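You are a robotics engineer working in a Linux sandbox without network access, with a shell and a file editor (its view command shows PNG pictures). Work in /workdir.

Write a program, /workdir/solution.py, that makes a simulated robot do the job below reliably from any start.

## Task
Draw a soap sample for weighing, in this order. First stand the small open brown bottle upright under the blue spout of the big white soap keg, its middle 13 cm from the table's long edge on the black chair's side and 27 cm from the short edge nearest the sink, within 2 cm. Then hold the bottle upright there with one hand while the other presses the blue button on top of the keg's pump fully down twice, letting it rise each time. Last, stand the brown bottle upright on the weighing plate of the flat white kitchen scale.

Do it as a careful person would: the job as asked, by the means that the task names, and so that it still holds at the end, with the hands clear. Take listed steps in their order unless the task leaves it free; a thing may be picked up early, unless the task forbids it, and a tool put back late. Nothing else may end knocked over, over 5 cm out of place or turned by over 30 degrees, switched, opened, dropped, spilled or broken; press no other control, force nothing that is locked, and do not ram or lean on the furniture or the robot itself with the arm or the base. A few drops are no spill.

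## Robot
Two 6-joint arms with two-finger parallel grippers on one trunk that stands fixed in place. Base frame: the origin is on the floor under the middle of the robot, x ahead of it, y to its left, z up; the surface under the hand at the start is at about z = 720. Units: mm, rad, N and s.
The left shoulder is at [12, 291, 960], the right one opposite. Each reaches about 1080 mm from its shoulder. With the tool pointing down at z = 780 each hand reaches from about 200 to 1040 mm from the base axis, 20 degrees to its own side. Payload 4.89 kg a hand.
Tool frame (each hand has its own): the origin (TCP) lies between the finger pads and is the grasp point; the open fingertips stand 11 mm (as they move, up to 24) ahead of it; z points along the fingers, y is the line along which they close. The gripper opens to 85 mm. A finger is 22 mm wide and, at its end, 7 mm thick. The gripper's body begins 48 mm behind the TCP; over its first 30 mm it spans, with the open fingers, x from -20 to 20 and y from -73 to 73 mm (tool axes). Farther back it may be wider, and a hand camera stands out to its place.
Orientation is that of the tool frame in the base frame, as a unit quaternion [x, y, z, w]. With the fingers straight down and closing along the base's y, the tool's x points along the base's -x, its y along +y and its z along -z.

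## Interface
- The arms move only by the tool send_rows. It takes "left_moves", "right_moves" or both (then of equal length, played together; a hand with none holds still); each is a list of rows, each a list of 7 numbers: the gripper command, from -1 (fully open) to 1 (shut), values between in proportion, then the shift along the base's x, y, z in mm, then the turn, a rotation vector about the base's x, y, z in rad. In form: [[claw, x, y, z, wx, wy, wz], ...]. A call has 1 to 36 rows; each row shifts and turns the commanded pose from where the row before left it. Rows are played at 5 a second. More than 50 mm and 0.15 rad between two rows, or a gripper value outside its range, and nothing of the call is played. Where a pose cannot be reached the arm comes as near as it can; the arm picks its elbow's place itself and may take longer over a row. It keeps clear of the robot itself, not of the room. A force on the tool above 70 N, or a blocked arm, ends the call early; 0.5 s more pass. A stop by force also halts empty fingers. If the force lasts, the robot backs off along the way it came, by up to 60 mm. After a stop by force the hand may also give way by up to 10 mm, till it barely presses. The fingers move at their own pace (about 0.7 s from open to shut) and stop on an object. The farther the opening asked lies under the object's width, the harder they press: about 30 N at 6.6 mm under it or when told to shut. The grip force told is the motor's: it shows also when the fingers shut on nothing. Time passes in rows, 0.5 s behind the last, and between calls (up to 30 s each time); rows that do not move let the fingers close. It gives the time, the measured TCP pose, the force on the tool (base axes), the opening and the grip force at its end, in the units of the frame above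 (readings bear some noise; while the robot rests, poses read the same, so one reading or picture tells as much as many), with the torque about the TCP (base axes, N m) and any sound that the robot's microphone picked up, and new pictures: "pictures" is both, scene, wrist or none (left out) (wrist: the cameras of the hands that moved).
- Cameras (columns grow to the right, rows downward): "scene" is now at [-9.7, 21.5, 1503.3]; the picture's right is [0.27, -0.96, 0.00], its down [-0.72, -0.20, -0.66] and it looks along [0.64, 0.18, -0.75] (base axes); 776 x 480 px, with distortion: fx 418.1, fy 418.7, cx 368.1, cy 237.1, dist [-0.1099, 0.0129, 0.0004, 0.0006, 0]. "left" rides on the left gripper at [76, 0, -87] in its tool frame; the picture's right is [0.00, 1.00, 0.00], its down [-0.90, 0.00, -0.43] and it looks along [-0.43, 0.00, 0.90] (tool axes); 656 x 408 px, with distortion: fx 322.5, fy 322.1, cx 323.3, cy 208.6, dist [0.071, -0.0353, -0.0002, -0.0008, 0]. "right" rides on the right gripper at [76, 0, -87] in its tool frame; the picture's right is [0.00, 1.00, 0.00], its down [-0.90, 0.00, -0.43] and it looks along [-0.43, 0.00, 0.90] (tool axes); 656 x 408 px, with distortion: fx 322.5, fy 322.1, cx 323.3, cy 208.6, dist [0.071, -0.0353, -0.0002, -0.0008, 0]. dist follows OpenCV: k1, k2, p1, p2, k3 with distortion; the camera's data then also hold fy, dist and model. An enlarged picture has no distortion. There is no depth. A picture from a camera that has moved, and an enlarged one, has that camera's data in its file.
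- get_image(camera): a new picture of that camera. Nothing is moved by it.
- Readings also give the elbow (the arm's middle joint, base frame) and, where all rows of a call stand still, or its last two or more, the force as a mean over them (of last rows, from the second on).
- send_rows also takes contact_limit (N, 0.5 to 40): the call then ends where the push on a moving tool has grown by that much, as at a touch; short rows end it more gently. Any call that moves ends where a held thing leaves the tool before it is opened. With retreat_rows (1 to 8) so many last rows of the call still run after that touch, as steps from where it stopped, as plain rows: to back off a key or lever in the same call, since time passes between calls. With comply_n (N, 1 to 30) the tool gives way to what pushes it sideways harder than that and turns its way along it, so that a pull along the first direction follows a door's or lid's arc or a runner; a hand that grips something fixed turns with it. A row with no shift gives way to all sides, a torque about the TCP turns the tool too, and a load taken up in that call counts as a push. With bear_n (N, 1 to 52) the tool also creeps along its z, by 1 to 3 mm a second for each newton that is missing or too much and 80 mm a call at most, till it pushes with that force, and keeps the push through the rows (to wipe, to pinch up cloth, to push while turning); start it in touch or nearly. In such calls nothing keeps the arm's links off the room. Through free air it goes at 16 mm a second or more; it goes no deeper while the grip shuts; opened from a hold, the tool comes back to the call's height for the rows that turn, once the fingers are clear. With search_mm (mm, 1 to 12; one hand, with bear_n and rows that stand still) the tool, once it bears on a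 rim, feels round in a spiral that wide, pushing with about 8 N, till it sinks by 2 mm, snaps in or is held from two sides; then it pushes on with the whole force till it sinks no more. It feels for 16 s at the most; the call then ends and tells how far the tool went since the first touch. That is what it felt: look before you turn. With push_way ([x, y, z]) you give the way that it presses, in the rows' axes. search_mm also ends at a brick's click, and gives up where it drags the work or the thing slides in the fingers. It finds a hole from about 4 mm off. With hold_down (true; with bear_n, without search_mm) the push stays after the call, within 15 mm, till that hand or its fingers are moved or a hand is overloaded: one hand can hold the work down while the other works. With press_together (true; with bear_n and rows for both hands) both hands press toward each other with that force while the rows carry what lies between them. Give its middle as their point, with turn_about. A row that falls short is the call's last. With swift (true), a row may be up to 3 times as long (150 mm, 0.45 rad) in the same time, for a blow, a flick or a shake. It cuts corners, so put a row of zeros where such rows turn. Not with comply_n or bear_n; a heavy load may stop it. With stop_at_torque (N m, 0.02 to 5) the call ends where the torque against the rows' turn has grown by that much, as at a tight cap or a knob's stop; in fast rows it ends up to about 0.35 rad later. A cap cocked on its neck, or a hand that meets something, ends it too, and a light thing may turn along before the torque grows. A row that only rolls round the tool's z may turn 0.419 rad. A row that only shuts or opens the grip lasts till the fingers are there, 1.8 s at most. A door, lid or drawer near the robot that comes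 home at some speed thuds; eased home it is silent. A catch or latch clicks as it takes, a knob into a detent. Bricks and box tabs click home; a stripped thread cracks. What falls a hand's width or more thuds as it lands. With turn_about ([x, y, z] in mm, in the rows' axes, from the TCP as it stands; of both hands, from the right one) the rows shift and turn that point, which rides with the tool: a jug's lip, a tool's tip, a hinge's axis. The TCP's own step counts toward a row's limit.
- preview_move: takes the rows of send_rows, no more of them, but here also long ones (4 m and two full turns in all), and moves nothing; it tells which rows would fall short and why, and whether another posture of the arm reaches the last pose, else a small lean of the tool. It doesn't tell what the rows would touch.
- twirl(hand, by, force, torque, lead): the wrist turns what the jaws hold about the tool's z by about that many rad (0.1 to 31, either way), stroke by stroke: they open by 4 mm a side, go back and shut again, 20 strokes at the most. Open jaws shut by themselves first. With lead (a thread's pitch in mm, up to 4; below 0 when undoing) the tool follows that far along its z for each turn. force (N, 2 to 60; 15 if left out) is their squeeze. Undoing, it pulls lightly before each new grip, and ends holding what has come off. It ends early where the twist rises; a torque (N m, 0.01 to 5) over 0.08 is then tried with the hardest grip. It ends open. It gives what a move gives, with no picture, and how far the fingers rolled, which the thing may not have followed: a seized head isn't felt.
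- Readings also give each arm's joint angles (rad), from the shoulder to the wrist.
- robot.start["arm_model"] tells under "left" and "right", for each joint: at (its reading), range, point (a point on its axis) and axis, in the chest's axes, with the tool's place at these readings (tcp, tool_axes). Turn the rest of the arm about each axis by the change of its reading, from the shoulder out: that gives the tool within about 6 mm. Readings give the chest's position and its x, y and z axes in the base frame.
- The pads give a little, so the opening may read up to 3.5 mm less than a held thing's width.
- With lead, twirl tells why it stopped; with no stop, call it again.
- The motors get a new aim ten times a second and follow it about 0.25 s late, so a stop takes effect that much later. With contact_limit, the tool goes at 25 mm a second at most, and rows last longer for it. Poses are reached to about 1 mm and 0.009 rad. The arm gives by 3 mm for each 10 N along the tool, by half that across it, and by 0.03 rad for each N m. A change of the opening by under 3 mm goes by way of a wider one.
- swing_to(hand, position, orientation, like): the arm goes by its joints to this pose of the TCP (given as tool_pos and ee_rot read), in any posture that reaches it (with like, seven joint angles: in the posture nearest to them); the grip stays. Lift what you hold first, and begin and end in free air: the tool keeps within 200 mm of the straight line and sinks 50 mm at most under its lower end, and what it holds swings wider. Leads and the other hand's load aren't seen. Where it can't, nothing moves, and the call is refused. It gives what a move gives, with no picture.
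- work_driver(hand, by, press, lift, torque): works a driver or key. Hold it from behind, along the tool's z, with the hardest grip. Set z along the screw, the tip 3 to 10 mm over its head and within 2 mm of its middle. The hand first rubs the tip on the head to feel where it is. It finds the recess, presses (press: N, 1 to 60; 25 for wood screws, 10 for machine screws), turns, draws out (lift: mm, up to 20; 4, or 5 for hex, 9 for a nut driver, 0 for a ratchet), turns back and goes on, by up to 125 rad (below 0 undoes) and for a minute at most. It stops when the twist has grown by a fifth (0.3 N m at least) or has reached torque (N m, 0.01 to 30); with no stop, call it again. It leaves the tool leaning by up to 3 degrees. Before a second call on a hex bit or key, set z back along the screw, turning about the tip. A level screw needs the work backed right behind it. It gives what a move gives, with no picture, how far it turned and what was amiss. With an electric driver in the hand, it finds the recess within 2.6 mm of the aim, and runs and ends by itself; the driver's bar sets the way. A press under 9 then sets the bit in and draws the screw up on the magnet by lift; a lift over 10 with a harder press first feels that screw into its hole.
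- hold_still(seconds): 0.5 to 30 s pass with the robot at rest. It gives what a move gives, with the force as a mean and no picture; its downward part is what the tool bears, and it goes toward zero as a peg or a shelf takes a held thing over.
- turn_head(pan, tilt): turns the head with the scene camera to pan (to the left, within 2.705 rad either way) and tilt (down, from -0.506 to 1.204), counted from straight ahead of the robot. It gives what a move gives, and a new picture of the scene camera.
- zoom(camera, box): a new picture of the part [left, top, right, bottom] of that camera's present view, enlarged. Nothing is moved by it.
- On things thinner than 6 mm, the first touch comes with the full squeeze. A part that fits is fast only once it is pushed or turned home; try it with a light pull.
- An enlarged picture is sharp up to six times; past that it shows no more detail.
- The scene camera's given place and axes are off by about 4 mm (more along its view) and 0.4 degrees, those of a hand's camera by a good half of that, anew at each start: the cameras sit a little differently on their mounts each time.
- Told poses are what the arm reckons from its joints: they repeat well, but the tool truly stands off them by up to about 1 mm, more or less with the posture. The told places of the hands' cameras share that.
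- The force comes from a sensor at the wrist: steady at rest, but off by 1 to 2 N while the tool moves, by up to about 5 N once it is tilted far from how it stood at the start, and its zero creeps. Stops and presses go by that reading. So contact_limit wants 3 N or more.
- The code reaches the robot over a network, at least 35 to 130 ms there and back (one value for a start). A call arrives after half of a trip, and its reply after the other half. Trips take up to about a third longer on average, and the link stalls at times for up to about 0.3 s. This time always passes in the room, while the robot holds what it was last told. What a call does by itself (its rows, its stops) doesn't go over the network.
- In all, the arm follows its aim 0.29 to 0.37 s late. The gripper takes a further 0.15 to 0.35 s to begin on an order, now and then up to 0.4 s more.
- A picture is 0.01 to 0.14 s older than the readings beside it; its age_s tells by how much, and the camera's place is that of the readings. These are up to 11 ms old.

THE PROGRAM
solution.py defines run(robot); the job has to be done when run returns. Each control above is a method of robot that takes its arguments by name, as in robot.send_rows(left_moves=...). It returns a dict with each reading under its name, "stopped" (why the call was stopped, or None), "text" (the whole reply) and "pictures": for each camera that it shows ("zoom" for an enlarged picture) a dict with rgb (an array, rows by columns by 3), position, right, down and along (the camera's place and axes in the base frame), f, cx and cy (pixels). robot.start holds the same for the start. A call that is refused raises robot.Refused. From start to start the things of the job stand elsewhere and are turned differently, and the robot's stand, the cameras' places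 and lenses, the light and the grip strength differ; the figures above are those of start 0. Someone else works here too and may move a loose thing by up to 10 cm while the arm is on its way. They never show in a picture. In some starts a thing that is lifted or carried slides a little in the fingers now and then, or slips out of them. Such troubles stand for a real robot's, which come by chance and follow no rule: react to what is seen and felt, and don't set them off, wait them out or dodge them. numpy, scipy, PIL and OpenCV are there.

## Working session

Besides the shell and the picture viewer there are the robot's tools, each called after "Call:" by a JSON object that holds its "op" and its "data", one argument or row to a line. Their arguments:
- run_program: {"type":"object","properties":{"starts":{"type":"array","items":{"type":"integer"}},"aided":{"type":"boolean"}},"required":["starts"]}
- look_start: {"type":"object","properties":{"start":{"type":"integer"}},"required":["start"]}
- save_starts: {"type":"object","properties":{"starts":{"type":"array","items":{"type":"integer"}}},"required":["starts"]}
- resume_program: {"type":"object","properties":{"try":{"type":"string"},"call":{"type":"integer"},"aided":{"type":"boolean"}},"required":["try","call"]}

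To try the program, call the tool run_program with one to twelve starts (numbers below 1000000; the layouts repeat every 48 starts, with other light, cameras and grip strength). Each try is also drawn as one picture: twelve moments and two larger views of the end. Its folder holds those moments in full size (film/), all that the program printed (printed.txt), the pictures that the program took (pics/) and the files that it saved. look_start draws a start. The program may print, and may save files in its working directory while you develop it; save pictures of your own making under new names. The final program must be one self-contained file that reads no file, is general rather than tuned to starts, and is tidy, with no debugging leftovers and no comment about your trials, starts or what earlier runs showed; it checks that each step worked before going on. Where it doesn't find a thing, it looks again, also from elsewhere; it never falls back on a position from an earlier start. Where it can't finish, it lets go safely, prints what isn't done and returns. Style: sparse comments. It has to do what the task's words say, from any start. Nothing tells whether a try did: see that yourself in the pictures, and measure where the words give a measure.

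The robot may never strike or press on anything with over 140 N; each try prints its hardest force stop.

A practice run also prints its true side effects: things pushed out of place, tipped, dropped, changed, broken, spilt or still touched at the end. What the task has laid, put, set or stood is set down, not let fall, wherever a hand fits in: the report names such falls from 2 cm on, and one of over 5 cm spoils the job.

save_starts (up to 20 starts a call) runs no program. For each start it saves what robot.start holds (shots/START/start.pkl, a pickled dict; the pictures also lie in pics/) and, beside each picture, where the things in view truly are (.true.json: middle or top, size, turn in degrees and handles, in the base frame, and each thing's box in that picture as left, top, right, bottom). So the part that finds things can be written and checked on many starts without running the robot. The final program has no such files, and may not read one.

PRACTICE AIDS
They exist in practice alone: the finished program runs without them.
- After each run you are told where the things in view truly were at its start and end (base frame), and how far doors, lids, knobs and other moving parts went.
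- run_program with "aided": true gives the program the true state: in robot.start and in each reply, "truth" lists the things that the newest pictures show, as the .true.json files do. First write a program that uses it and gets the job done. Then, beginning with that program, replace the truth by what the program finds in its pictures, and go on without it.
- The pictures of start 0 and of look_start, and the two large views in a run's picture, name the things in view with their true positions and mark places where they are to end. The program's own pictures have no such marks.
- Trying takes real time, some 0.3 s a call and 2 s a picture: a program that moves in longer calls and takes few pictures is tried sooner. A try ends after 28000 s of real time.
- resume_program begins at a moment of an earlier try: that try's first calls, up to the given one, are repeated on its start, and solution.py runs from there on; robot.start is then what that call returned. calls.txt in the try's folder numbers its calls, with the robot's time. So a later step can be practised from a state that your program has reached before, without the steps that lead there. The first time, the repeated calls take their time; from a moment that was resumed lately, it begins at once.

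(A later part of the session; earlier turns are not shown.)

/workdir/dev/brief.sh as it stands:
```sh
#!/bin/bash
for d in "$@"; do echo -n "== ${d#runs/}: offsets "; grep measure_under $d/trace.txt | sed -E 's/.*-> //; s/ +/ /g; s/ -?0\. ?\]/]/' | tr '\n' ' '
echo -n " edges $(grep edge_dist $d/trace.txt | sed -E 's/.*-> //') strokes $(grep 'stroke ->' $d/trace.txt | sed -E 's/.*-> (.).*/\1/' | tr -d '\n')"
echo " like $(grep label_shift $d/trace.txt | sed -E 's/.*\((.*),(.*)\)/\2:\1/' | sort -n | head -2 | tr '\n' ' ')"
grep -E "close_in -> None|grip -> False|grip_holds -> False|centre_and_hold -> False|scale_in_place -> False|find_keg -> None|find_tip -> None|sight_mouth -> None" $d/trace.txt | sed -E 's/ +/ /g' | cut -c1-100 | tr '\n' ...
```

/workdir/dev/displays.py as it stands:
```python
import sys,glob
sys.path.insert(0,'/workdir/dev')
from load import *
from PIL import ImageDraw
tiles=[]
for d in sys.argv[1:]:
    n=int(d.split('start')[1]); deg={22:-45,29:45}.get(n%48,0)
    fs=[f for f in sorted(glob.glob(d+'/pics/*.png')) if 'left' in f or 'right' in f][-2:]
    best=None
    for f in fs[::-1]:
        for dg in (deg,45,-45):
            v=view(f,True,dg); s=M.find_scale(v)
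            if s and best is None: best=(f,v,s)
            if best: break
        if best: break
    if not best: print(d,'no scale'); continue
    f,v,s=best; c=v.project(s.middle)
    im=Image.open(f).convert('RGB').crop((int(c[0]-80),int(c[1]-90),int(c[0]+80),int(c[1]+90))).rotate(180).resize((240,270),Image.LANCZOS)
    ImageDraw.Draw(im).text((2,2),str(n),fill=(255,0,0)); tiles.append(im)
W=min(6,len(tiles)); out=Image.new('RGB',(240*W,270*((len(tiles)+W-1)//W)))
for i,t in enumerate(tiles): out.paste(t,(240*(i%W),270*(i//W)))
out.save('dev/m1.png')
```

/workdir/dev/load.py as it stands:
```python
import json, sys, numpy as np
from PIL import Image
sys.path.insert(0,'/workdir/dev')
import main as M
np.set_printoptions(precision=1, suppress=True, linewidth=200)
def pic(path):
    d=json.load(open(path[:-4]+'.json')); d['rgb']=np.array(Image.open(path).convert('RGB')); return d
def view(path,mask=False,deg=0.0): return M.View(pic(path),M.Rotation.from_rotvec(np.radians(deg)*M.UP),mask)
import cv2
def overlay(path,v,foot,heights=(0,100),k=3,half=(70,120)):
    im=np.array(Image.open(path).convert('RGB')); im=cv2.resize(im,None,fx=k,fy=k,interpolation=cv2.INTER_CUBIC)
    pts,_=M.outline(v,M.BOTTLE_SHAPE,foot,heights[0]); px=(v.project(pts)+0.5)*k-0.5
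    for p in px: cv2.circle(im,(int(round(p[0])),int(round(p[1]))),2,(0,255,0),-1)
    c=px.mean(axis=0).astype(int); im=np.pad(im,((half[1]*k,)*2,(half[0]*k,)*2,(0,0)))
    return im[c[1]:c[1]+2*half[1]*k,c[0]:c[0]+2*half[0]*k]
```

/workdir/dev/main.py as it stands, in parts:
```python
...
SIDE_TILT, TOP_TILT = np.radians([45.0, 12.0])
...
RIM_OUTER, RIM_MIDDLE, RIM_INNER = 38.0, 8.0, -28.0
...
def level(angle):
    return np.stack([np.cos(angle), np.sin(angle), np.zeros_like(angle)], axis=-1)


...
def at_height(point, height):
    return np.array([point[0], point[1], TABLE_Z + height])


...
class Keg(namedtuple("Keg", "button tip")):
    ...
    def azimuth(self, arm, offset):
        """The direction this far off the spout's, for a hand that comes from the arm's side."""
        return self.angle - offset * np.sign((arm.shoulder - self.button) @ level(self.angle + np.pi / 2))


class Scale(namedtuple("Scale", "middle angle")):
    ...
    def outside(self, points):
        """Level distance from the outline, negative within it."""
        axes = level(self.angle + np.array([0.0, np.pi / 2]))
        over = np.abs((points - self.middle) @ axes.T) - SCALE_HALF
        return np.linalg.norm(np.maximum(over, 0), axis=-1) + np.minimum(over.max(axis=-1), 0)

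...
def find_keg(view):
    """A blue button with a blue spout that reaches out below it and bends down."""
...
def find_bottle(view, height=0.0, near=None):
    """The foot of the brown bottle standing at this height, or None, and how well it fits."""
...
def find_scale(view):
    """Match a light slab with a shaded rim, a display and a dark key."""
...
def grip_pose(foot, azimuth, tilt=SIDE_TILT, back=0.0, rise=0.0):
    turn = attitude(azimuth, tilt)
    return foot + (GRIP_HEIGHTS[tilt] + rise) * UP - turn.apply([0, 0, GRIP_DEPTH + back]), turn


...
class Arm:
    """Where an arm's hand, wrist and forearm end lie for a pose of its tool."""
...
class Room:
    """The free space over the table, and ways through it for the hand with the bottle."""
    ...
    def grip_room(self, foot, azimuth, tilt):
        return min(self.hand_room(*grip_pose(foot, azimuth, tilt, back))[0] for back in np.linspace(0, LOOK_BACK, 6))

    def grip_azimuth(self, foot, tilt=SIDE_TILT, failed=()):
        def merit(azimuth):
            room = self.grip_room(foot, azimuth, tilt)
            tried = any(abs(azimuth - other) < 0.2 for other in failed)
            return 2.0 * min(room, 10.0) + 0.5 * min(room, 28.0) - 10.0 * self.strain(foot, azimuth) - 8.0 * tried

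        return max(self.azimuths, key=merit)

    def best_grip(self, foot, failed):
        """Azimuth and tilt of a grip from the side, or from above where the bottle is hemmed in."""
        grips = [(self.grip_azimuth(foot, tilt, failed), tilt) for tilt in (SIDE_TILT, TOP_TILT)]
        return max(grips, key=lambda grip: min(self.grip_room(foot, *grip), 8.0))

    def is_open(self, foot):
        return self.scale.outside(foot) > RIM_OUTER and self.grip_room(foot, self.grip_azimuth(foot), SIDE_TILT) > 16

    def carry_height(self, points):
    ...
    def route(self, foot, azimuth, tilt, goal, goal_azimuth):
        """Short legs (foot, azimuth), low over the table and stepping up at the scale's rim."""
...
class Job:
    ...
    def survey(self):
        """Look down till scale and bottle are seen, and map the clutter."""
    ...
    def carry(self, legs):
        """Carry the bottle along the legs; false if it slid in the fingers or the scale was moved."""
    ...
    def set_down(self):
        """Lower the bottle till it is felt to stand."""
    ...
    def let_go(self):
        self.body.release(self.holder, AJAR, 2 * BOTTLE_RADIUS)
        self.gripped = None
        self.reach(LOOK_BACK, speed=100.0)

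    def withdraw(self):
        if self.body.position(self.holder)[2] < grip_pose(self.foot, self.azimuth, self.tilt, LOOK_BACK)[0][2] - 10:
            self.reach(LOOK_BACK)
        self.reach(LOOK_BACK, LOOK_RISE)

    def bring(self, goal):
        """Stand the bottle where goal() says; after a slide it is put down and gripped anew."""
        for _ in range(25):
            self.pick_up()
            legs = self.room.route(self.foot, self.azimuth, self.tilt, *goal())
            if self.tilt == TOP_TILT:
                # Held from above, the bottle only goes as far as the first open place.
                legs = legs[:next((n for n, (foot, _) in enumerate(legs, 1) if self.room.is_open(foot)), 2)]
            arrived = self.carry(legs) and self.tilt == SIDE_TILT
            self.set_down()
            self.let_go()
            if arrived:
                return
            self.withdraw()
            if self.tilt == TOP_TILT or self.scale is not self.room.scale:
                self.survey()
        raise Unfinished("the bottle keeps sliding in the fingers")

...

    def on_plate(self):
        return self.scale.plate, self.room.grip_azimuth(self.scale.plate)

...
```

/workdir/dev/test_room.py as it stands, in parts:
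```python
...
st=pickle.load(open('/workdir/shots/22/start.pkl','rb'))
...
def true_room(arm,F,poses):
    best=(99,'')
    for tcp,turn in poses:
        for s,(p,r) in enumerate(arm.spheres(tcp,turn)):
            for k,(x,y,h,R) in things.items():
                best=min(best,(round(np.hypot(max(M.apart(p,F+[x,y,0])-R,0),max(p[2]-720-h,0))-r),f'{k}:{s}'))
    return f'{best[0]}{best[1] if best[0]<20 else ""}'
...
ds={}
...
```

Call:
{"op": "run_program", "data": {
  "starts": [497,598,615,605,576,609,621,619,597,604,608,582]
}}

```text
start 497: the program ran to its end; ended at 194 s after 154 calls; force stops 0; side effects: none; picture: runs/044_start497/film.png
truly, at the start (base frame, mm): brown bottle middle [472.0, 80.0, 770.0], turned -39.0 degrees; filling spot top [870.0, -10.0, 720.0], turned 180.0 degrees; soap pump middle [870.0, -160.0, 1040.0], slid to -0.0 (shut 0.0, open 40.0); kitchen scale pan top [673.0, 240.0, 738.0], turned -90.0 degrees
truly, at the end (base frame, mm): brown bottle middle [680.0, 240.0, 788.0], turned -8.0 degrees; filling spot top [870.0, -10.0, 720.0], turned 180.0 degrees; soap pump middle [870.0, -160.0, 1040.0], slid to -0.0 (shut 0.0, open 40.0); kitchen scale pan top [673.0, 240.0, 738.0], turned -90.0 degrees; bottle cap middle [655.0, -200.0, 817.0], turned 180.0 degrees; bottle cap middle [580.0, -130.0, 817.0], turned 180.0 degrees; kitchen scale tare button middle [569.0, 185.0, 739.0], slid to -0.0 (shut 0.0, open 2.0); bottle cap middle [580.0, -210.0, 817.0], turned 180.0 degrees; kitchen scale middle [655.0, 240.0, 729.0], turned -90.0 degrees; soap keg middle [870.0, -127.0, 855.0], turned 180.0 degrees; small bottle middle [563.0, 410.0, 772.0], turned 60.0 degrees; small bottle middle [642.0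, 413.0, 772.0], turned 100.0 degrees; small soap bottle middle [655.0, -200.0, 772.0], turned 180.0 degrees
truly, parts that move: soap pump slides from 0 (shut) to 40 (open) mm: -0 at the start, -0 to 40 on the way, -0 at the end; kitchen scale tare button slides from 0 (shut) to 2 (open) mm: -0 at the start, -0 to -0 on the way, -0 at the end
The sample is drawn and stands on the scale.

start 598: the program ran to its end; ended at 496 s after 279 calls; force stops 0; side effects: none; picture: runs/044_start598/film.png
truly, at the start (base frame, mm): brown bottle middle [508.0, -346.0, 770.0], turned -29.0 degrees; filling spot top [608.0, -622.0, 720.0], turned 135.0 degrees; soap pump middle [502.0, -728.0, 1040.0], slid to -0.0 (shut 0.0, open 40.0); kitchen scale pan top [646.0, -306.0, 738.0], turned -135.0 degrees
truly, at the end (base frame, mm): brown bottle middle [645.0, -305.0, 788.0], turned -113.0 degrees; filling spot top [608.0, -622.0, 720.0], turned 135.0 degrees; soap pump middle [512.0, -737.0, 1040.0], slid to -0.0 (shut 0.0, open 40.0); kitchen scale pan top [646.0, -306.0, 738.0], turned -135.0 degrees; kitchen scale tare button middle [533.0, -272.0, 739.0], slid to -0.0 (shut 0.0, open 2.0); kitchen scale middle [633.0, -293.0, 729.0], turned -135.0 degrees; small bottle middle [688.0, -107.0, 772.0], turned 15.0 degrees; small bottle middle [746.0, -162.0, 772.0], turned 55.0 degrees
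truly, parts that move: soap pump slides from 0 (shut) to 40 (open) mm: -0 at the start, -0 to 40 on the way, -0 at the end; kitchen scale tare button slides from 0 (shut) to 2 (open) mm: -0 at the start, -0 to -0 on the way, -0 at the end
The sample is drawn and stands on the scale.

start 615: the program ran to its end; ended at 388 s after 227 calls; force stops 0; side effects: none; picture: runs/044_start615/film.png
truly, at the start (base frame, mm): brown bottle middle [680.0, -532.0, 770.0], turned -88.0 degrees; filling spot top [608.0, -552.0, 720.0], turned 135.0 degrees; soap pump middle [502.0, -658.0, 1040.0], slid to -0.0 (shut 0.0, open 40.0); kitchen scale pan top [646.0, -235.0, 738.0], turned -135.0 degrees; bottle cap middle [318.0, -431.0, 817.0], turned 135.0 degrees
truly, at the end (base frame, mm): brown bottle middle [643.0, -237.0, 788.0], turned -34.0 degrees; filling spot top [608.0, -552.0, 720.0], turned 135.0 degrees; soap pump middle [498.0, -659.0, 1040.0], slid to -0.0 (shut 0.0, open 40.0); kitchen scale pan top [646.0, -235.0, 738.0], turned -135.0 degrees; kitchen scale tare button middle [533.0, -201.0, 739.0], slid to -0.0 (shut 0.0, open 2.0); kitchen scale middle [633.0, -223.0, 729.0], turned -135.0 degrees; small bottle middle [688.0, -37.0, 772.0], turned 15.0 degrees; small bottle middle [746.0, -91.0, 772.0], turned 55.0 degrees
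truly, parts that move: soap pump slides from 0 (shut) to 40 (open) mm: -0 at the start, -0 to 40 on the way, -0 at the end; kitchen scale tare button slides from 0 (shut) to 2 (open) mm: -0 at the start, -0 to -0 on the way, -0 at the end
The sample is drawn and stands on the scale.

start 605: the program ran to its end; ended at 480 s after 266 calls; force stops 0; side effects: none; picture: runs/044_start605/film.png
truly, at the start (base frame, mm): brown bottle middle [502.0, 450.0, 770.0], turned -14.0 degrees; filling spot top [657.0, 644.0, 720.0], turned -135.0 degrees; soap pump middle [764.0, 538.0, 1040.0], slid to -0.0 (shut 0.0, open 40.0); kitchen scale pan top [341.0, 681.0, 738.0], turned -45.0 degrees
truly, at the end (base frame, mm): brown bottle middle [343.0, 681.0, 788.0], turned 119.0 degrees; soap pump middle [753.0, 530.0, 1040.0], slid to -0.0 (shut 0.0, open 40.0); kitchen scale tare button middle [307.0, 569.0, 739.0], slid to -0.0 (shut 0.0, open 2.0); kitchen scale middle [329.0, 668.0, 729.0], turned -45.0 degrees; small bottle middle [143.0, 723.0, 772.0], turned 105.0 degrees; small bottle middle [197.0, 781.0, 772.0], turned 145.0 degrees
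truly, parts that move: soap pump slides from 0 (shut) to 40 (open) mm: -0 at the start, -0 to 40 on the way, -0 at the end; kitchen scale tare button slides from 0 (shut) to 2 (open) mm: -0 at the start, -0 to -0 on the way, -0 at the end
The sample is drawn and stands on the scale.

start 576: the program ran to its end; ended at 195 s after 153 calls; force stops 0; side effects: none; picture: runs/044_start576/film.png
truly, at the start (base frame, mm): brown bottle middle [783.0, 10.0, 770.0], turned 105.0 degrees; filling spot top [820.0, -60.0, 720.0], turned 180.0 degrees; soap pump middle [820.0, -210.0, 1040.0], slid to -0.0 (shut 0.0, open 40.0); kitchen scale pan top [623.0, 190.0, 738.0], turned -90.0 degrees
truly, at the end (base frame, mm): brown bottle middle [621.0, 191.0, 788.0], turned 99.0 degrees; filling spot top [820.0, -60.0, 720.0], turned 180.0 degrees; soap pump middle [820.0, -210.0, 1040.0], slid to -0.0 (shut 0.0, open 40.0); kitchen scale pan top [623.0, 190.0, 738.0], turned -90.0 degrees; bottle cap middle [605.0, -250.0, 817.0], turned 180.0 degrees; bottle cap middle [530.0, -180.0, 817.0], turned 180.0 degrees; kitchen scale tare button middle [519.0, 135.0, 739.0], slid to -0.0 (shut 0.0, open 2.0); bottle cap middle [530.0, -260.0, 817.0], turned 180.0 degrees; soap keg middle [820.0, -177.0, 855.0], turned 180.0 degrees; kitchen scale middle [605.0, 190.0, 729.0], turned -90.0 degrees; small bottle middle [513.0, 360.0, 772.0], turned 60.0 degrees; small bottle middle [592.0, 363.0, 772.0], turned 100.0 degrees; small soap bottle middle [605.0, -250.0, 772.0], turned 180.0 degrees
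truly, parts that move: soap pump slides from 0 (shut) to 40 (open) mm: -0 at the start, -0 to 40 on the way, -0 at the end; kitchen scale tare button slides from 0 (shut) to 2 (open) mm: -0 at the start, -0 to -0 on the way, -0 at the end
The sample is drawn and stands on the scale.

start 609: the program ran to its end; ended at 160 s after 121 calls; force stops 0; side effects: none; picture: runs/044_start609/film.png
truly, at the start (base frame, mm): brown bottle middle [752.0, 67.0, 770.0], turned -142.0 degrees; filling spot top [870.0, -10.0, 720.0], turned 180.0 degrees; soap pump middle [870.0, -160.0, 1040.0], slid to -0.0 (shut 0.0, open 40.0); kitchen scale pan top [673.0, 240.0, 738.0], turned -90.0 degrees
truly, at the end (base frame, mm): brown bottle middle [672.0, 240.0, 788.0], turned -134.0 degrees; filling spot top [870.0, -10.0, 720.0], turned 180.0 degrees; soap pump middle [870.0, -160.0, 1040.0], slid to -0.0 (shut 0.0, open 40.0); kitchen scale pan top [673.0, 240.0, 738.0], turned -90.0 degrees; bottle cap middle [655.0, -200.0, 817.0], turned 180.0 degrees; bottle cap middle [580.0, -130.0, 817.0], turned 180.0 degrees; kitchen scale tare button middle [569.0, 185.0, 739.0], slid to -0.0 (shut 0.0, open 2.0); bottle cap middle [580.0, -210.0, 817.0], turned 180.0 degrees; soap keg middle [870.0, -127.0, 855.0], turned 180.0 degrees; kitchen scale middle [655.0, 240.0, 729.0], turned -90.0 degrees; small bottle middle [563.0, 410.0, 772.0], turned 60.0 degrees; small bottle middle [642.0, 413.0, 772.0], turned 100.0 degrees; small soap bottle middle [655.0, -200.0, 772.0], turned 180.0 degrees
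truly, parts that move: soap pump slides from 0 (shut) to 40 (open) mm: -0 at the start, -0 to 40 on the way, -0 at the end; kitchen scale tare button slides from 0 (shut) to 2 (open) mm: -0 at the start, -0 to -0 on the way, -0 at the end
The sample is drawn and stands on the scale.

start 621: the program ran to its end; ended at 178 s after 136 calls; force stops 0; side effects: none; picture: runs/044_start621/film.png
truly, at the start (base frame, mm): brown bottle middle [748.0, 69.0, 770.0], turned 108.0 degrees; filling spot top [820.0, -10.0, 720.0], turned 180.0 degrees; soap pump middle [820.0, -160.0, 1040.0], slid to -0.0 (shut 0.0, open 40.0); kitchen scale pan top [623.0, 240.0, 738.0], turned -90.0 degrees
truly, at the end (base frame, mm): brown bottle middle [626.0, 237.0, 788.0], turned 157.0 degrees; filling spot top [820.0, -10.0, 720.0], turned 180.0 degrees; soap pump middle [820.0, -160.0, 1040.0], slid to -0.0 (shut 0.0, open 40.0); kitchen scale pan top [623.0, 240.0, 738.0], turned -90.0 degrees; bottle cap middle [605.0, -200.0, 817.0], turned 180.0 degrees; bottle cap middle [530.0, -130.0, 817.0], turned 180.0 degrees; kitchen scale tare button middle [519.0, 185.0, 739.0], slid to -0.0 (shut 0.0, open 2.0); bottle cap middle [530.0, -210.0, 817.0], turned 180.0 degrees; soap keg middle [820.0, -127.0, 855.0], turned 180.0 degrees; kitchen scale middle [605.0, 240.0, 729.0], turned -90.0 degrees; small bottle middle [513.0, 410.0, 772.0], turned 60.0 degrees; small bottle middle [592.0, 413.0, 772.0], turned 100.0 degrees; small soap bottle middle [605.0, -200.0, 772.0], turned 180.0 degrees
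truly, parts that move: soap pump slides from 0 (shut) to 40 (open) mm: -0 at the start, -0 to 40 on the way, -0 at the end; kitchen scale tare button slides from 0 (shut) to 2 (open) mm: -0 at the start, -0 to -0 on the way, -0 at the end
The sample is drawn and stands on the scale.

start 619: the program ran to its end; ended at 187 s after 145 calls; force stops 0; side effects: none; picture: runs/044_start619/film.png
truly, at the start (base frame, mm): brown bottle middle [649.0, 36.0, 770.0], turned 29.0 degrees; filling spot top [820.0, -60.0, 720.0], turned 180.0 degrees; soap pump middle [820.0, -210.0, 1040.0], slid to -0.0 (shut 0.0, open 40.0); kitchen scale pan top [623.0, 190.0, 738.0], turned -90.0 degrees; bottle cap middle [530.0, -260.0, 817.0], turned 180.0 degrees; bottle cap middle [530.0, -180.0, 817.0], turned 180.0 degrees; bottle cap middle [605.0, -250.0, 817.0], turned 180.0 degrees
truly, at the end (base frame, mm): brown bottle middle [620.0, 195.0, 788.0], turned 16.0 degrees; filling spot top [820.0, -60.0, 720.0], turned 180.0 degrees; soap pump middle [820.0, -210.0, 1040.0], slid to -0.0 (shut 0.0, open 40.0); kitchen scale pan top [623.0, 190.0, 738.0], turned -90.0 degrees; bottle cap middle [605.0, -250.0, 817.0], turned 180.0 degrees; bottle cap middle [530.0, -180.0, 817.0], turned 180.0 degrees; kitchen scale tare button middle [519.0, 135.0, 739.0], slid to -0.0 (shut 0.0, open 2.0); bottle cap middle [530.0, -260.0, 817.0], turned 180.0 degrees; soap keg middle [820.0, -177.0, 855.0], turned 180.0 degrees; kitchen scale middle [605.0, 190.0, 729.0], turned -90.0 degrees; small bottle middle [513.0, 360.0, 772.0], turned 60.0 degrees; small bottle middle [592.0, 363.0, 772.0], turned 100.0 degrees; small soap bottle middle [605.0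, -250.0, 772.0], turned 180.0 degrees
truly, parts that move: soap pump slides from 0 (shut) to 40 (open) mm: -0 at the start, -0 to 40 on the way, -0 at the end; kitchen scale tare button slides from 0 (shut) to 2 (open) mm: -0 at the start, -0 to -0 on the way, -0 at the end
The sample is drawn and stands on the scale.

start 597: the program ran to its end; ended at 183 s after 140 calls; force stops 0; side effects: none; picture: runs/044_start597/film.png
truly, at the start (base frame, mm): brown bottle middle [659.0, 69.0, 770.0], turned 71.0 degrees; filling spot top [820.0, -10.0, 720.0], turned 180.0 degrees; soap pump middle [820.0, -160.0, 1040.0], slid to -0.0 (shut 0.0, open 40.0); kitchen scale pan top [623.0, 240.0, 738.0], turned -90.0 degrees; bottle cap middle [530.0, -130.0, 817.0], turned 180.0 degrees; bottle cap middle [530.0, -210.0, 817.0], turned 180.0 degrees; bottle cap middle [605.0, -200.0, 817.0], turned 180.0 degrees
truly, at the end (base frame, mm): brown bottle middle [623.0, 241.0, 788.0], turned 76.0 degrees; filling spot top [820.0, -10.0, 720.0], turned 180.0 degrees; soap pump middle [820.0, -160.0, 1040.0], slid to -0.0 (shut 0.0, open 40.0); kitchen scale pan top [623.0, 240.0, 738.0], turned -90.0 degrees; bottle cap middle [605.0, -200.0, 817.0], turned 180.0 degrees; bottle cap middle [530.0, -130.0, 817.0], turned 180.0 degrees; kitchen scale tare button middle [519.0, 185.0, 739.0], slid to -0.0 (shut 0.0, open 2.0); bottle cap middle [530.0, -210.0, 817.0], turned 180.0 degrees; soap keg middle [820.0, -127.0, 855.0], turned 180.0 degrees; kitchen scale middle [605.0, 240.0, 729.0], turned -90.0 degrees; small bottle middle [513.0, 410.0, 772.0], turned 60.0 degrees; small bottle middle [592.0, 413.0, 772.0], turned 100.0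 degrees; small soap bottle middle [605.0, -200.0, 772.0], turned 180.0 degrees
truly, parts that move: soap pump slides from 0 (shut) to 40 (open) mm: -0 at the start, -0 to 40 on the way, -0 at the end; kitchen scale tare button slides from 0 (shut) to 2 (open) mm: -0 at the start, -0 to -0 on the way, -0 at the end
The sample is drawn and stands on the scale.

start 604: the program ran to its end; ended at 222 s after 176 calls; force stops 0; side effects: none; picture: runs/044_start604/film.png
truly, at the start (base frame, mm): brown bottle middle [445.0, 56.0, 770.0], turned 108.0 degrees; filling spot top [820.0, -60.0, 720.0], turned 180.0 degrees; soap pump middle [820.0, -210.0, 1040.0], slid to -0.0 (shut 0.0, open 40.0); kitchen scale pan top [623.0, 190.0, 738.0], turned -90.0 degrees
truly, at the end (base frame, mm): brown bottle middle [622.0, 190.0, 788.0], turned 126.0 degrees; filling spot top [820.0, -60.0, 720.0], turned 180.0 degrees; soap pump middle [820.0, -210.0, 1040.0], slid to -0.0 (shut 0.0, open 40.0); kitchen scale pan top [623.0, 190.0, 738.0], turned -90.0 degrees; bottle cap middle [605.0, -250.0, 817.0], turned 180.0 degrees; bottle cap middle [530.0, -180.0, 817.0], turned 180.0 degrees; kitchen scale tare button middle [519.0, 135.0, 739.0], slid to -0.0 (shut 0.0, open 2.0); bottle cap middle [530.0, -260.0, 817.0], turned 180.0 degrees; soap keg middle [820.0, -177.0, 855.0], turned 180.0 degrees; kitchen scale middle [605.0, 190.0, 729.0], turned -90.0 degrees; small bottle middle [513.0, 360.0, 772.0], turned 60.0 degrees; small bottle middle [592.0, 363.0, 772.0], turned 100.0 degrees; small soap bottle middle [605.0, -250.0, 772.0], turned 180.0 degrees
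truly, parts that move: soap pump slides from 0 (shut) to 40 (open) mm: -0 at the start, -0 to 40 on the way, -0 at the end; kitchen scale tare button slides from 0 (shut) to 2 (open) mm: -0 at the start, -0 to -0 on the way, -0 at the end
The sample is drawn and stands on the scale.

start 608: the program ran to its end; ended at 189 s after 157 calls; force stops 0; side effects: none; picture: runs/044_start608/film.png
truly, at the start (base frame, mm): brown bottle middle [445.0, 115.0, 770.0], turned 122.0 degrees; filling spot top [820.0, -10.0, 720.0], turned -180.0 degrees; soap pump middle [820.0, -160.0, 1040.0], slid to -0.0 (shut 0.0, open 40.0); kitchen scale pan top [623.0, 240.0, 738.0], turned -90.0 degrees
truly, at the end (base frame, mm): brown bottle middle [621.0, 242.0, 788.0], turned 169.0 degrees; filling spot top [820.0, -10.0, 720.0], turned -180.0 degrees; soap pump middle [820.0, -160.0, 1040.0], slid to -0.0 (shut 0.0, open 40.0); kitchen scale pan top [623.0, 240.0, 738.0], turned -90.0 degrees; bottle cap middle [605.0, -200.0, 817.0], turned -180.0 degrees; bottle cap middle [530.0, -130.0, 817.0], turned -180.0 degrees; kitchen scale tare button middle [519.0, 185.0, 739.0], slid to -0.0 (shut 0.0, open 2.0); bottle cap middle [530.0, -210.0, 817.0], turned -180.0 degrees; soap keg middle [820.0, -127.0, 855.0], turned -180.0 degrees; kitchen scale middle [605.0, 240.0, 729.0], turned -90.0 degrees; small bottle middle [512.0, 410.0, 772.0], turned 60.0 degrees; small bottle middle [592.0, 413.0, 772.0], turned 100.0 degrees; small soap bottle middle [605.0, -200.0, 772.0], turned -180.0 degrees
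truly, parts that move: soap pump slides from 0 (shut) to 40 (open) mm: -0 at the start, -0 to 40 on the way, -0 at the end; kitchen scale tare button slides from 0 (shut) to 2 (open) mm: -0 at the start, -0 to -0 on the way, -0 at the end
The sample is drawn and stands on the scale.

start 582: the program ran to its end; ended at 207 s after 156 calls; force stops 0; side effects: none; picture: runs/044_start582/film.png
truly, at the start (base frame, mm): brown bottle middle [496.0, 86.0, 770.0], turned 16.0 degrees; filling spot top [870.0, -60.0, 720.0], turned -180.0 degrees; soap pump middle [870.0, -210.0, 1040.0], slid to -0.0 (shut 0.0, open 40.0); kitchen scale pan top [673.0, 190.0, 738.0], turned -90.0 degrees
truly, at the end (base frame, mm): brown bottle middle [670.0, 192.0, 788.0], turned 16.0 degrees; filling spot top [870.0, -60.0, 720.0], turned -180.0 degrees; soap pump middle [870.0, -210.0, 1040.0], slid to -0.0 (shut 0.0, open 40.0); kitchen scale pan top [673.0, 190.0, 738.0], turned -90.0 degrees; bottle cap middle [655.0, -250.0, 817.0], turned -180.0 degrees; bottle cap middle [580.0, -180.0, 817.0], turned -180.0 degrees; kitchen scale tare button middle [569.0, 135.0, 739.0], slid to -0.0 (shut 0.0, open 2.0); bottle cap middle [580.0, -260.0, 817.0], turned -180.0 degrees; soap keg middle [870.0, -177.0, 855.0], turned 180.0 degrees; kitchen scale middle [655.0, 190.0, 729.0], turned -90.0 degrees; small bottle middle [562.0, 360.0, 772.0], turned 60.0 degrees; small bottle middle [642.0, 363.0, 772.0], turned 100.0 degrees; small soap bottle middle [655.0, -250.0, 772.0], turned -180.0 degrees
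truly, parts that move: soap pump slides from 0 (shut) to 40 (open) mm: -0 at the start, -0 to 40 on the way, -0 at the end; kitchen scale tare button slides from 0 (shut) to 2 (open) mm: -0 at the start, -0 to -0 on the way, -0 at the end
The sample is drawn and stands on the scale.
```

```bash
cd /workdir; cp dev/main.py dev/main_v6.py; cp dev/main.py solution.py; bash dev/brief.sh runs/044_start* | cut -c1-210; python3 dev/test_clear.py -470 410 85 runs/044_start*; python3 dev/displays.py runs/044_start*; python3 -m pyflakes dev/main.py 2>&1 | head
```

```text
== 044_start497: offsets [-3.8 1.1] [ 0.6 -0.5]  edges [124. 270.] strokes TT like 0.94:0.00 0.94:0.00 
== 044_start576: offsets [-4.5 2.8] [-0.2 -1.1]  edges [126. 268.] strokes TT like 0.53:19.83 0.91:0.00 
     32.2 grip_holds -> False;
== 044_start582: offsets [-5.8 -0.5] [-0.2 0.2]  edges [128. 268.] strokes TT like 0.96:0.00 0.96:0.00 
== 044_start597: offsets [ 3.2 2.4] [ 0.6 1.3]  edges [118. 270.] strokes TT like 0.87:0.00 0.87:0.00 
== 044_start598: offsets [-1. -0.7] [-1.3 -7.2] [-1.3 -7.1] [-0.2 -0.5]  edges [128. 266.] strokes TT like 0.89:2.79 0.90:2.79 
     4.6 find_keg -> None;216.2 find_tip -> None;225.5 find_tip -> None;225.5 sight_mouth -> None;255.2 find_tip -> None;255.2 sight_mouth -> None;265.9 sight_mouth -> None;
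== 044_start604: offsets [-1.1 1.4] [-0.4 0.2]  edges [128. 266.] strokes TT like 0.54:17.86 0.97:0.00 
     38.9 grip_holds -> False;
== 044_start605: offsets [-1.7 1.] [-3.1 -4.7] [-3.1 -4.4] [ 3.3 -1.7] [-0.1 0.1]  edges [126. 270.] strokes TT like 0.76:0.00 0.76:0.00 
     192.3 sight_mouth -> None;221.0 sight_mouth -> None;249.4 sight_mouth -> None;260.8 sight_mouth -> None;
== 044_start608: offsets [ 2.4 -2.] [ 0.2 0.1]  edges [124. 266.] strokes TT like 0.96:0.00 0.96:0.00 
== 044_start609: offsets [-0.4 -0.8]  edges [128. 268.] strokes TT like 0.93:0.00 0.93:0.00 
== 044_start615: offsets [-1.8 2.2] [-0.7 1.5] [-0.5 1.5] [-0.2 -0.2]  edges [128. 268.] strokes TT like 0.97:0.00 0.97:0.00 
     4.6 find_keg -> None;175.5 sight_mouth -> None;201.6 sight_mouth -> None;211.8 sight_mouth -> None;
== 044_start619: offsets [-4.6 3.6] [-0.1 -0.8]  edges [126. 268.] strokes TT like 0.96:0.00 0.97:0.00 
== 044_start621: offsets [ 0.7 1.6] [ 0.4 -0.2]  edges [130. 270.] strokes TT like 0.84:0.00 0.85:0.00 
L6 582 {'funnel': (23, 4, '033')}
L22 598 {'cap0': (21, 4, '047')}
L28 604 {'funnel': (25, 4, '023')}
python3.13: No module named pyflakes
```

View /workdir/dev/m1.png

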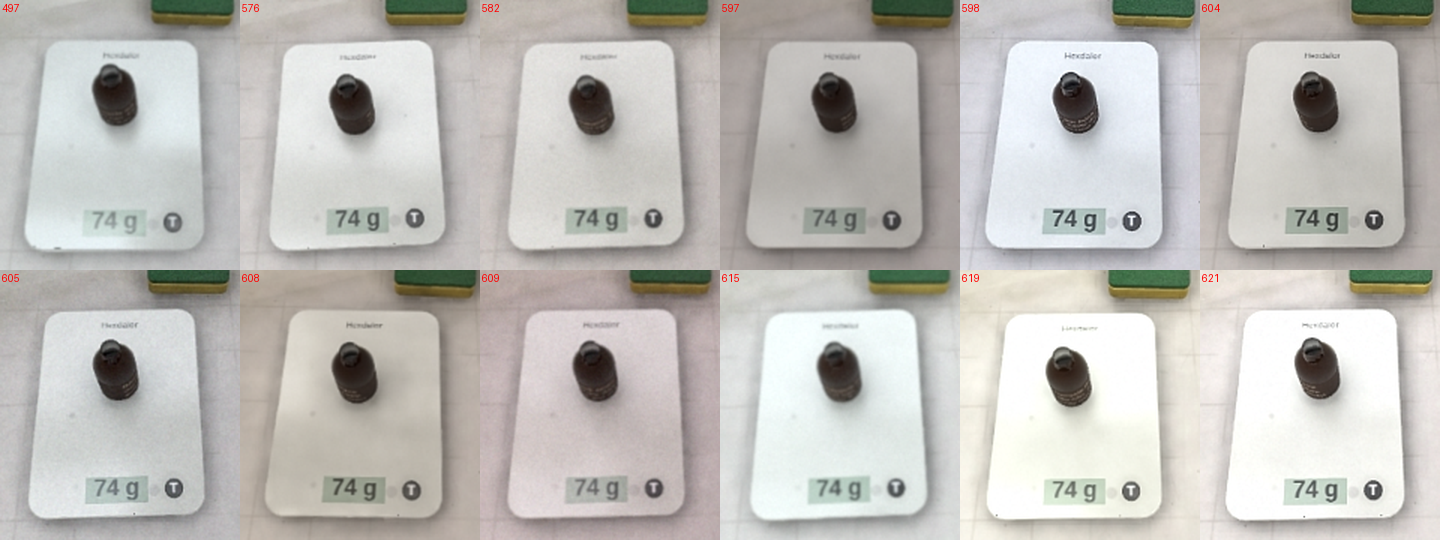

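```bash
cd /workdir; cat > dev/test_regrip.py <<'E'
import sys; sys.path.insert(0,'/workdir/dev')
from test_room import *
def one(d):
    n=int(d.split('start')[1]); deg={22:-45,29:45,39:-45}.get(n%48,0)
    ps=[p for p in sorted(glob.glob(d+'/pics/*.png')) if '/000' not in p]
    hs=[view(p,i>0,deg) for i,p in enumerate([p for p in ps if 'left' in p or 'right' in p][:3])]
    head=view([p for p in ps if 'scene' in p][-1],False,deg)
    keg=M.find_keg(hs[0]); scale=M.find_scale(hs[2]) or M.find_scale(hs[1])
    foot=max((M.find_bottle(v) for v in hs[1:]+[head]),key=lambda r:r[1])[0]
    arm=M.Arm(st['arm_model']['right' if deg<0 else 'left'],st['chest position'],M.Rotation.from_rotvec(np.radians(deg)*M.UP))
    room=M.Room(hs[1:]+[head],keg,scale,arm,deg!=0)
    F=M.at_height(keg.tip,0); out=''
    for f,goal in ((foot,(F,keg.azimuth(arm,M.SPOUT_APPROACH))),(F,(scale.plate,room.grip_azimuth(scale.plate)))):
        for p,z in room.route(f,*room.best_grip(f,()),*goal)[1:]:
            o=scale.outside(p)
            if M.RIM_INNER+10<o<M.RIM_OUTER-8: continue
            p=M.at_height(p,18*(o<0)); a,t=room.best_grip(p,()); r=room.grip_room(p,a,t)
            tr=true_room(arm,F,[M.grip_pose(p,a,t,b) for b in (0,20,40,70)]); dn=true_room(arm,F,[M.grip_pose(p,z,M.SIDE_TILT,b) for b in (0,20,40,70)])
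            if r<12 or t<.5 or len(tr)>2 or len(dn)>2: out+=f' | {(p-F)[:2].round().astype(int)} {"TOP " if t<.5 else ""}{np.degrees(a):.0f}/{r:.0f} true {tr} down {dn}'
    return f'L{n%48}{out}\n' if out else ''
with Pool(6) as p: print(''.join(p.map(one,[ds[k] for k in sorted(ds)])))
E
python3 dev/test_regrip.py | cut -c1-260
```

```text
L2 | [-172  128] -30/12 true 26 down 26 | [-172  128] -30/12 true 26 down 26
L6 | [-350  114] -60/28 true 15funnel:23 down 11funnel:23 | [-310  108] -53/29 true 8funnel:23 down 7funnel:23 | [-267  108] -53/29 true 22 down 18funnel:23
L9 | [-180  130] -82/24 true 31 down 18clear00:23 | [-180  130] -82/24 true 31 down 18clear00:23
L10 | [-157  125] -30/11 true 28 down 28 | [-157  125] -30/11 true 28 down 28
L11 | [-149  132] -22/11 true 33 down 22 | [-149  132] -22/11 true 33 down 22
L13 | [-269  108] -53/29 true 18funnel:23 down 15funnel:23
L15 | [-151  127] -30/11 true 26 down 26 | [-151  127] -30/11 true 26 down 26
L16 | [-314  108] -45/29 true 14funnel:23 down 14funnel:23 | [-271  108] -45/29 true 15funnel:23 down 15funnel:23
L17 | [-315   96] -53/38 true 15funnel:23 down 17funnel:23
L22 | [-253  128] 90/25 true 26 down 13cap0:23 | [-253  128] 90/25 true 26 down 13cap0:23 | [-135   60] -22/31 true 35 down 15cap0:23 | [-94  58] -15/14 true 18cap0:23 down 18cap0:23 | [-57  40] -22/29 true 38 down 19cap0:23 | [-66  45] -22/26 true 38 down 18c
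L28 | [-345   89] -60/41 true 11funnel:23 down 11funnel:23
L32 | [-309  108] -53/30 true 12funnel:23 down 11funnel:23 | [-266  108] -45/31 true 16funnel:23 down 16funnel:23
L37 | [-187  132] -38/11 true 22 down 32 | [-187  132] -38/11 true 22 down 32
L38 | [-146 -144] TOP -7/15 true 18cap2:3 down -20cap2:3 | [-146 -104] -53/26 true 39 down 19cap0:3 | [-161  126] -82/24 true 37 down 18clear00:23 | [-161  126] -82/24 true 37 down 18clear00:23
L39 | [0 0] -15/10 true 29 down 99 | [-147  128] 7/10 true 20 down 41 | [-147  128] 7/10 true 20 down 41
L42 | [-145  131] -30/10 true 21 down 21 | [-145  131] -30/10 true 21 down 21
L45 | [-158  128] -82/24 true 38 down 15clear00:23 | [-158  128] -82/24 true 38 down 15clear00:23
L46 | [-183  132] -38/11 true 19clear00:23 down 29 | [-183  132] -38/11 true 19clear00:23 down 29
L47 | [-158  128] -82/24 true 38 down 16clear00:23 | [-158  128] -82/24 true 38 down 16clear00:23
```

```bash
cd /workdir; python3 - <<'E'
s=open('dev/main.py').read()
def rep(a,b):
    global s
    assert s.count(a)==1,(a,s.count(a))
    s=s.replace(a,b)
rep('''    def is_open(self, foot):
        return self.scale.outside(foot) > RIM_OUTER and self.grip_room(foot, self.grip_azimuth(foot), SIDE_TILT) > 16
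''','''    def first_open(self, places):
        rooms = np.minimum(self.room(self.floor_room, places), self.scale.outside(places))
        return places[np.argmax(np.minimum(rooms, 70.0))]
''')
rep('''            legs = self.room.route(self.foot, self.azimuth, self.tilt, *goal())
            if self.tilt == TOP_TILT:
                # Held from above, the bottle only goes as far as the first open place.
                legs = legs[:next((n for n, (foot, _) in enumerate(legs, 1) if self.room.is_open(foot)), 2)]
            arrived = self.carry(legs) and self.tilt == SIDE_TILT
            self.set_down()
            self.let_go()
            if arrived:
                return
            self.withdraw()
            if self.tilt == TOP_TILT or self.scale is not self.room.scale:
                self.survey()
''','''            # Held from above, the bottle only goes to a place where it can be taken from the side.
            detour = self.tilt == TOP_TILT
            target = self.in_the_open() if detour else goal()
            arrived = self.carry(self.room.route(self.foot, self.azimuth, self.tilt, *target))
            self.set_down()
            self.let_go()
            if arrived and not detour:
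                return
            self.withdraw()
            if detour or self.scale is not self.room.scale:
                self.survey()
''')
rep('''    def on_plate(self):
''','''    def in_the_open(self):
        ahead = np.arange(140.0, 300.0, 20.0)[:, None] * level(self.keg.angle + np.pi / 2)
        place = self.room.first_open(at_height(self.keg.tip, 0) + ahead)
        return place, self.room.grip_azimuth(place, TOP_TILT)

    def on_plate(self):
''')
open('dev/main.py','w').write(s)
E
cat > dev/force_top.py <<'E'


_best, _n = Room.best_grip, [0]
def _forced(self, foot, failed):
    _n[0] += 1
    a = self.grip_azimuth(foot, TOP_TILT)
    if _n[0] == 1:
        print("top room", self.grip_room(foot, a, TOP_TILT).round(), "azimuth", np.degrees(a).round())
        if self.grip_room(foot, a, TOP_TILT) > 5:
            return a, TOP_TILT
    return _best(self, foot, failed)
Room.best_grip = _forced
E
cat dev/main.py dev/force_top.py dev/trace.py > solution.py
```

```text
(no output)
```

Call:
{"op": "run_program", "data": {
  "starts": [614,662,624,669,663,657]
}}

```text
start 614: the program ran to its end; ended at 219 s after 165 calls; force stops 0; side effects: none; picture: runs/045_start614/film.png
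truly, at the start (base frame, mm): brown bottle middle [714.0, -189.0, 770.0], turned -9.0 degrees; filling spot top [870.0, -10.0, 720.0], turned -180.0 degrees; soap pump middle [870.0, -160.0, 1040.0], slid to -0.0 (shut 0.0, open 40.0); kitchen scale pan top [673.0, 240.0, 738.0], turned -90.0 degrees
truly, at the end (base frame, mm): brown bottle middle [673.0, 240.0, 788.0], turned -17.0 degrees; filling spot top [870.0, -10.0, 720.0], turned -180.0 degrees; soap pump middle [870.0, -160.0, 1040.0], slid to -0.0 (shut 0.0, open 40.0); kitchen scale pan top [673.0, 240.0, 738.0], turned -90.0 degrees; bottle cap middle [655.0, -200.0, 817.0], turned -180.0 degrees; bottle cap middle [580.0, -130.0, 817.0], turned -180.0 degrees; kitchen scale tare button middle [569.0, 185.0, 739.0], slid to -0.0 (shut 0.0, open 2.0); bottle cap middle [580.0, -210.0, 817.0], turned -180.0 degrees; kitchen scale middle [655.0, 240.0, 729.0], turned -90.0 degrees; soap keg middle [870.0, -127.0, 855.0], turned -180.0 degrees; small bottle middle [562.0, 410.0, 772.0], turned 60.0 degrees; small bottle middle [642.0, 413.0, 772.0], turned 100.0 degrees; small soap bottle middle [655.0, -200.0, 772.0], turned -180.0 degrees
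truly, parts that move: soap pump slides from 0 (shut) to 40 (open) mm: -0 at the start, -0 to 40 on the way, -0 at the end; kitchen scale tare button slides from 0 (shut) to 2 (open) mm: -0 at the start, -0 to -0 on the way, -0 at the end
top room 11.0 azimuth -15.0
The sample is drawn and stands on the scale.

start 662: the program ran to its end; ended at 228 s after 165 calls; force stops 0; side effects: none; picture: runs/045_start662/film.png
truly, at the start (base frame, mm): brown bottle middle [714.0, -189.0, 770.0], turned -9.0 degrees; filling spot top [870.0, -10.0, 720.0], turned 180.0 degrees; soap pump middle [870.0, -160.0, 1040.0], slid to -0.0 (shut 0.0, open 40.0); kitchen scale pan top [673.0, 240.0, 738.0], turned -90.0 degrees
truly, at the end (base frame, mm): brown bottle middle [673.0, 240.0, 788.0], turned -13.0 degrees; filling spot top [870.0, -10.0, 720.0], turned 180.0 degrees; soap pump middle [870.0, -160.0, 1040.0], slid to -0.0 (shut 0.0, open 40.0); kitchen scale pan top [673.0, 240.0, 738.0], turned -90.0 degrees; bottle cap middle [655.0, -200.0, 817.0], turned 180.0 degrees; bottle cap middle [580.0, -130.0, 817.0], turned 180.0 degrees; kitchen scale tare button middle [569.0, 185.0, 739.0], slid to -0.0 (shut 0.0, open 2.0); bottle cap middle [580.0, -210.0, 817.0], turned 180.0 degrees; soap keg middle [870.0, -127.0, 855.0], turned 180.0 degrees; kitchen scale middle [655.0, 240.0, 729.0], turned -90.0 degrees; small bottle middle [563.0, 410.0, 772.0], turned 60.0 degrees; small bottle middle [642.0, 413.0, 772.0], turned 100.0 degrees; small soap bottle middle [655.0, -200.0, 772.0], turned 180.0 degrees
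truly, parts that move: soap pump slides from 0 (shut) to 40 (open) mm: -0 at the start, -0 to 40 on the way, -0 at the end; kitchen scale tare button slides from 0 (shut) to 2 (open) mm: -0 at the start, -0 to -0 on the way, -0 at the end
top room 11.0 azimuth -15.0
The sample is drawn and stands on the scale.

start 624: the program ran to its end; ended at 257 s after 187 calls; force stops 0; side effects: none; picture: runs/045_start624/film.png
truly, at the start (base frame, mm): brown bottle middle [783.0, 10.0, 770.0], turned 105.0 degrees; filling spot top [820.0, -60.0, 720.0], turned 180.0 degrees; soap pump middle [820.0, -210.0, 1040.0], slid to -0.0 (shut 0.0, open 40.0); kitchen scale pan top [623.0, 190.0, 738.0], turned -90.0 degrees; bottle cap middle [530.0, -180.0, 817.0], turned 180.0 degrees
truly, at the end (base frame, mm): brown bottle middle [621.0, 192.0, 788.0], turned 124.0 degrees; filling spot top [820.0, -60.0, 720.0], turned 180.0 degrees; soap pump middle [820.0, -210.0, 1040.0], slid to -0.0 (shut 0.0, open 40.0); kitchen scale pan top [623.0, 190.0, 738.0], turned -90.0 degrees; bottle cap middle [605.0, -250.0, 817.0], turned 180.0 degrees; bottle cap middle [530.0, -180.0, 817.0], turned 180.0 degrees; kitchen scale tare button middle [519.0, 135.0, 739.0], slid to -0.0 (shut 0.0, open 2.0); bottle cap middle [530.0, -260.0, 817.0], turned 180.0 degrees; soap keg middle [820.0, -177.0, 855.0], turned 180.0 degrees; kitchen scale middle [605.0, 190.0, 729.0], turned -90.0 degrees; small bottle middle [513.0, 360.0, 772.0], turned 60.0 degrees; small bottle middle [592.0, 363.0, 772.0], turned 100.0 degrees; small soap bottle middle [605.0, -250.0, 772.0], turned 180.0 degrees
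truly, parts that move: soap pump slides from 0 (shut) to 40 (open) mm: -0 at the start, -0 to 40 on the way, -0 at the end; kitchen scale tare button slides from 0 (shut) to 2 (open) mm: -0 at the start, -0 to -0 on the way, -0 at the end
top room 26.0 azimuth -45.0
The sample is drawn and stands on the scale.

start 669: the program ran to its end; ended at 194 s after 147 calls; force stops 0; side effects: none; picture: runs/045_start669/film.png
truly, at the start (base frame, mm): brown bottle middle [748.0, 69.0, 770.0], turned 108.0 degrees; filling spot top [820.0, -10.0, 720.0], turned 180.0 degrees; soap pump middle [820.0, -160.0, 1040.0], slid to -0.0 (shut 0.0, open 40.0); kitchen scale pan top [623.0, 240.0, 738.0], turned -90.0 degrees; bottle cap middle [530.0, -210.0, 817.0], turned 180.0 degrees; bottle cap middle [530.0, -130.0, 817.0], turned 180.0 degrees
truly, at the end (base frame, mm): brown bottle middle [625.0, 243.0, 788.0], turned 158.0 degrees; filling spot top [820.0, -10.0, 720.0], turned 180.0 degrees; soap pump middle [820.0, -160.0, 1040.0], slid to -0.0 (shut 0.0, open 40.0); kitchen scale pan top [623.0, 240.0, 738.0], turned -90.0 degrees; bottle cap middle [605.0, -200.0, 817.0], turned 180.0 degrees; bottle cap middle [530.0, -130.0, 817.0], turned 180.0 degrees; kitchen scale tare button middle [519.0, 185.0, 739.0], slid to -0.0 (shut 0.0, open 2.0); bottle cap middle [530.0, -210.0, 817.0], turned 180.0 degrees; soap keg middle [820.0, -127.0, 855.0], turned 180.0 degrees; kitchen scale middle [605.0, 240.0, 729.0], turned -90.0 degrees; small bottle middle [513.0, 410.0, 772.0], turned 60.0 degrees; small bottle middle [592.0, 413.0, 772.0], turned 100.0 degrees; small soap bottle middle [605.0, -200.0, 772.0], turned 180.0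 degrees
truly, parts that move: soap pump slides from 0 (shut) to 40 (open) mm: -0 at the start, -0 to 40 on the way, -0 at the end; kitchen scale tare button slides from 0 (shut) to 2 (open) mm: -0 at the start, -0 to -0 on the way, -0 at the end
top room 28.0 azimuth -75.0
The sample is drawn and stands on the scale.

start 663: the program ran to its end; ended at 363 s after 216 calls; force stops 0; side effects: none; picture: runs/045_start663/film.png
truly, at the start (base frame, mm): brown bottle middle [680.0, -532.0, 770.0], turned -88.0 degrees; filling spot top [608.0, -552.0, 720.0], turned 135.0 degrees; soap pump middle [502.0, -658.0, 1040.0], slid to -0.0 (shut 0.0, open 40.0); kitchen scale pan top [646.0, -235.0, 738.0], turned -135.0 degrees
truly, at the end (base frame, mm): brown bottle middle [642.0, -235.0, 788.0], turned -49.0 degrees; filling spot top [608.0, -552.0, 720.0], turned 135.0 degrees; soap pump middle [491.0, -655.0, 1040.0], slid to -0.0 (shut 0.0, open 40.0); kitchen scale pan top [646.0, -235.0, 738.0], turned -135.0 degrees; kitchen scale tare button middle [533.0, -201.0, 739.0], slid to -0.0 (shut 0.0, open 2.0); kitchen scale middle [633.0, -223.0, 729.0], turned -135.0 degrees; small bottle middle [688.0, -37.0, 772.0], turned 15.0 degrees; small bottle middle [746.0, -91.0, 772.0], turned 55.0 degrees
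truly, parts that move: soap pump slides from 0 (shut) to 40 (open) mm: -0 at the start, -0 to 40 on the way, -0 at the end; kitchen scale tare button slides from 0 (shut) to 2 (open) mm: -0 at the start, -0 to -0 on the way, -0 at the end
top room 1.0 azimuth -128.0
The sample is drawn and stands on the scale.

start 657: the program ran to its end; ended at 216 s after 164 calls; force stops 0; side effects: none; picture: runs/045_start657/film.png
truly, at the start (base frame, mm): brown bottle middle [752.0, 67.0, 770.0], turned -142.0 degrees; filling spot top [870.0, -10.0, 720.0], turned 180.0 degrees; soap pump middle [870.0, -160.0, 1040.0], slid to -0.0 (shut 0.0, open 40.0); kitchen scale pan top [673.0, 240.0, 738.0], turned -90.0 degrees
truly, at the end (base frame, mm): brown bottle middle [668.0, 243.0, 788.0], turned -132.0 degrees; filling spot top [870.0, -10.0, 720.0], turned 180.0 degrees; soap pump middle [870.0, -160.0, 1040.0], slid to -0.0 (shut 0.0, open 40.0); kitchen scale pan top [673.0, 240.0, 738.0], turned -90.0 degrees; bottle cap middle [655.0, -200.0, 817.0], turned 180.0 degrees; bottle cap middle [580.0, -130.0, 817.0], turned 180.0 degrees; kitchen scale tare button middle [569.0, 185.0, 739.0], slid to -0.0 (shut 0.0, open 2.0); bottle cap middle [580.0, -210.0, 817.0], turned 180.0 degrees; soap keg middle [870.0, -127.0, 855.0], turned 180.0 degrees; kitchen scale middle [655.0, 240.0, 729.0], turned -90.0 degrees; small bottle middle [563.0, 410.0, 772.0], turned 60.0 degrees; small bottle middle [642.0, 413.0, 772.0], turned 100.0 degrees; small soap bottle middle [655.0, -200.0, 772.0], turned 180.0 degrees
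truly, parts that move: soap pump slides from 0 (shut) to 40 (open) mm: -0 at the start, -0 to 40 on the way, -0 at the end; kitchen scale tare button slides from 0 (shut) to 2 (open) mm: -0 at the start, -0 to -0 on the way, -0 at the end
top room 22.0 azimuth -38.0
The sample is drawn and stands on the scale.
```

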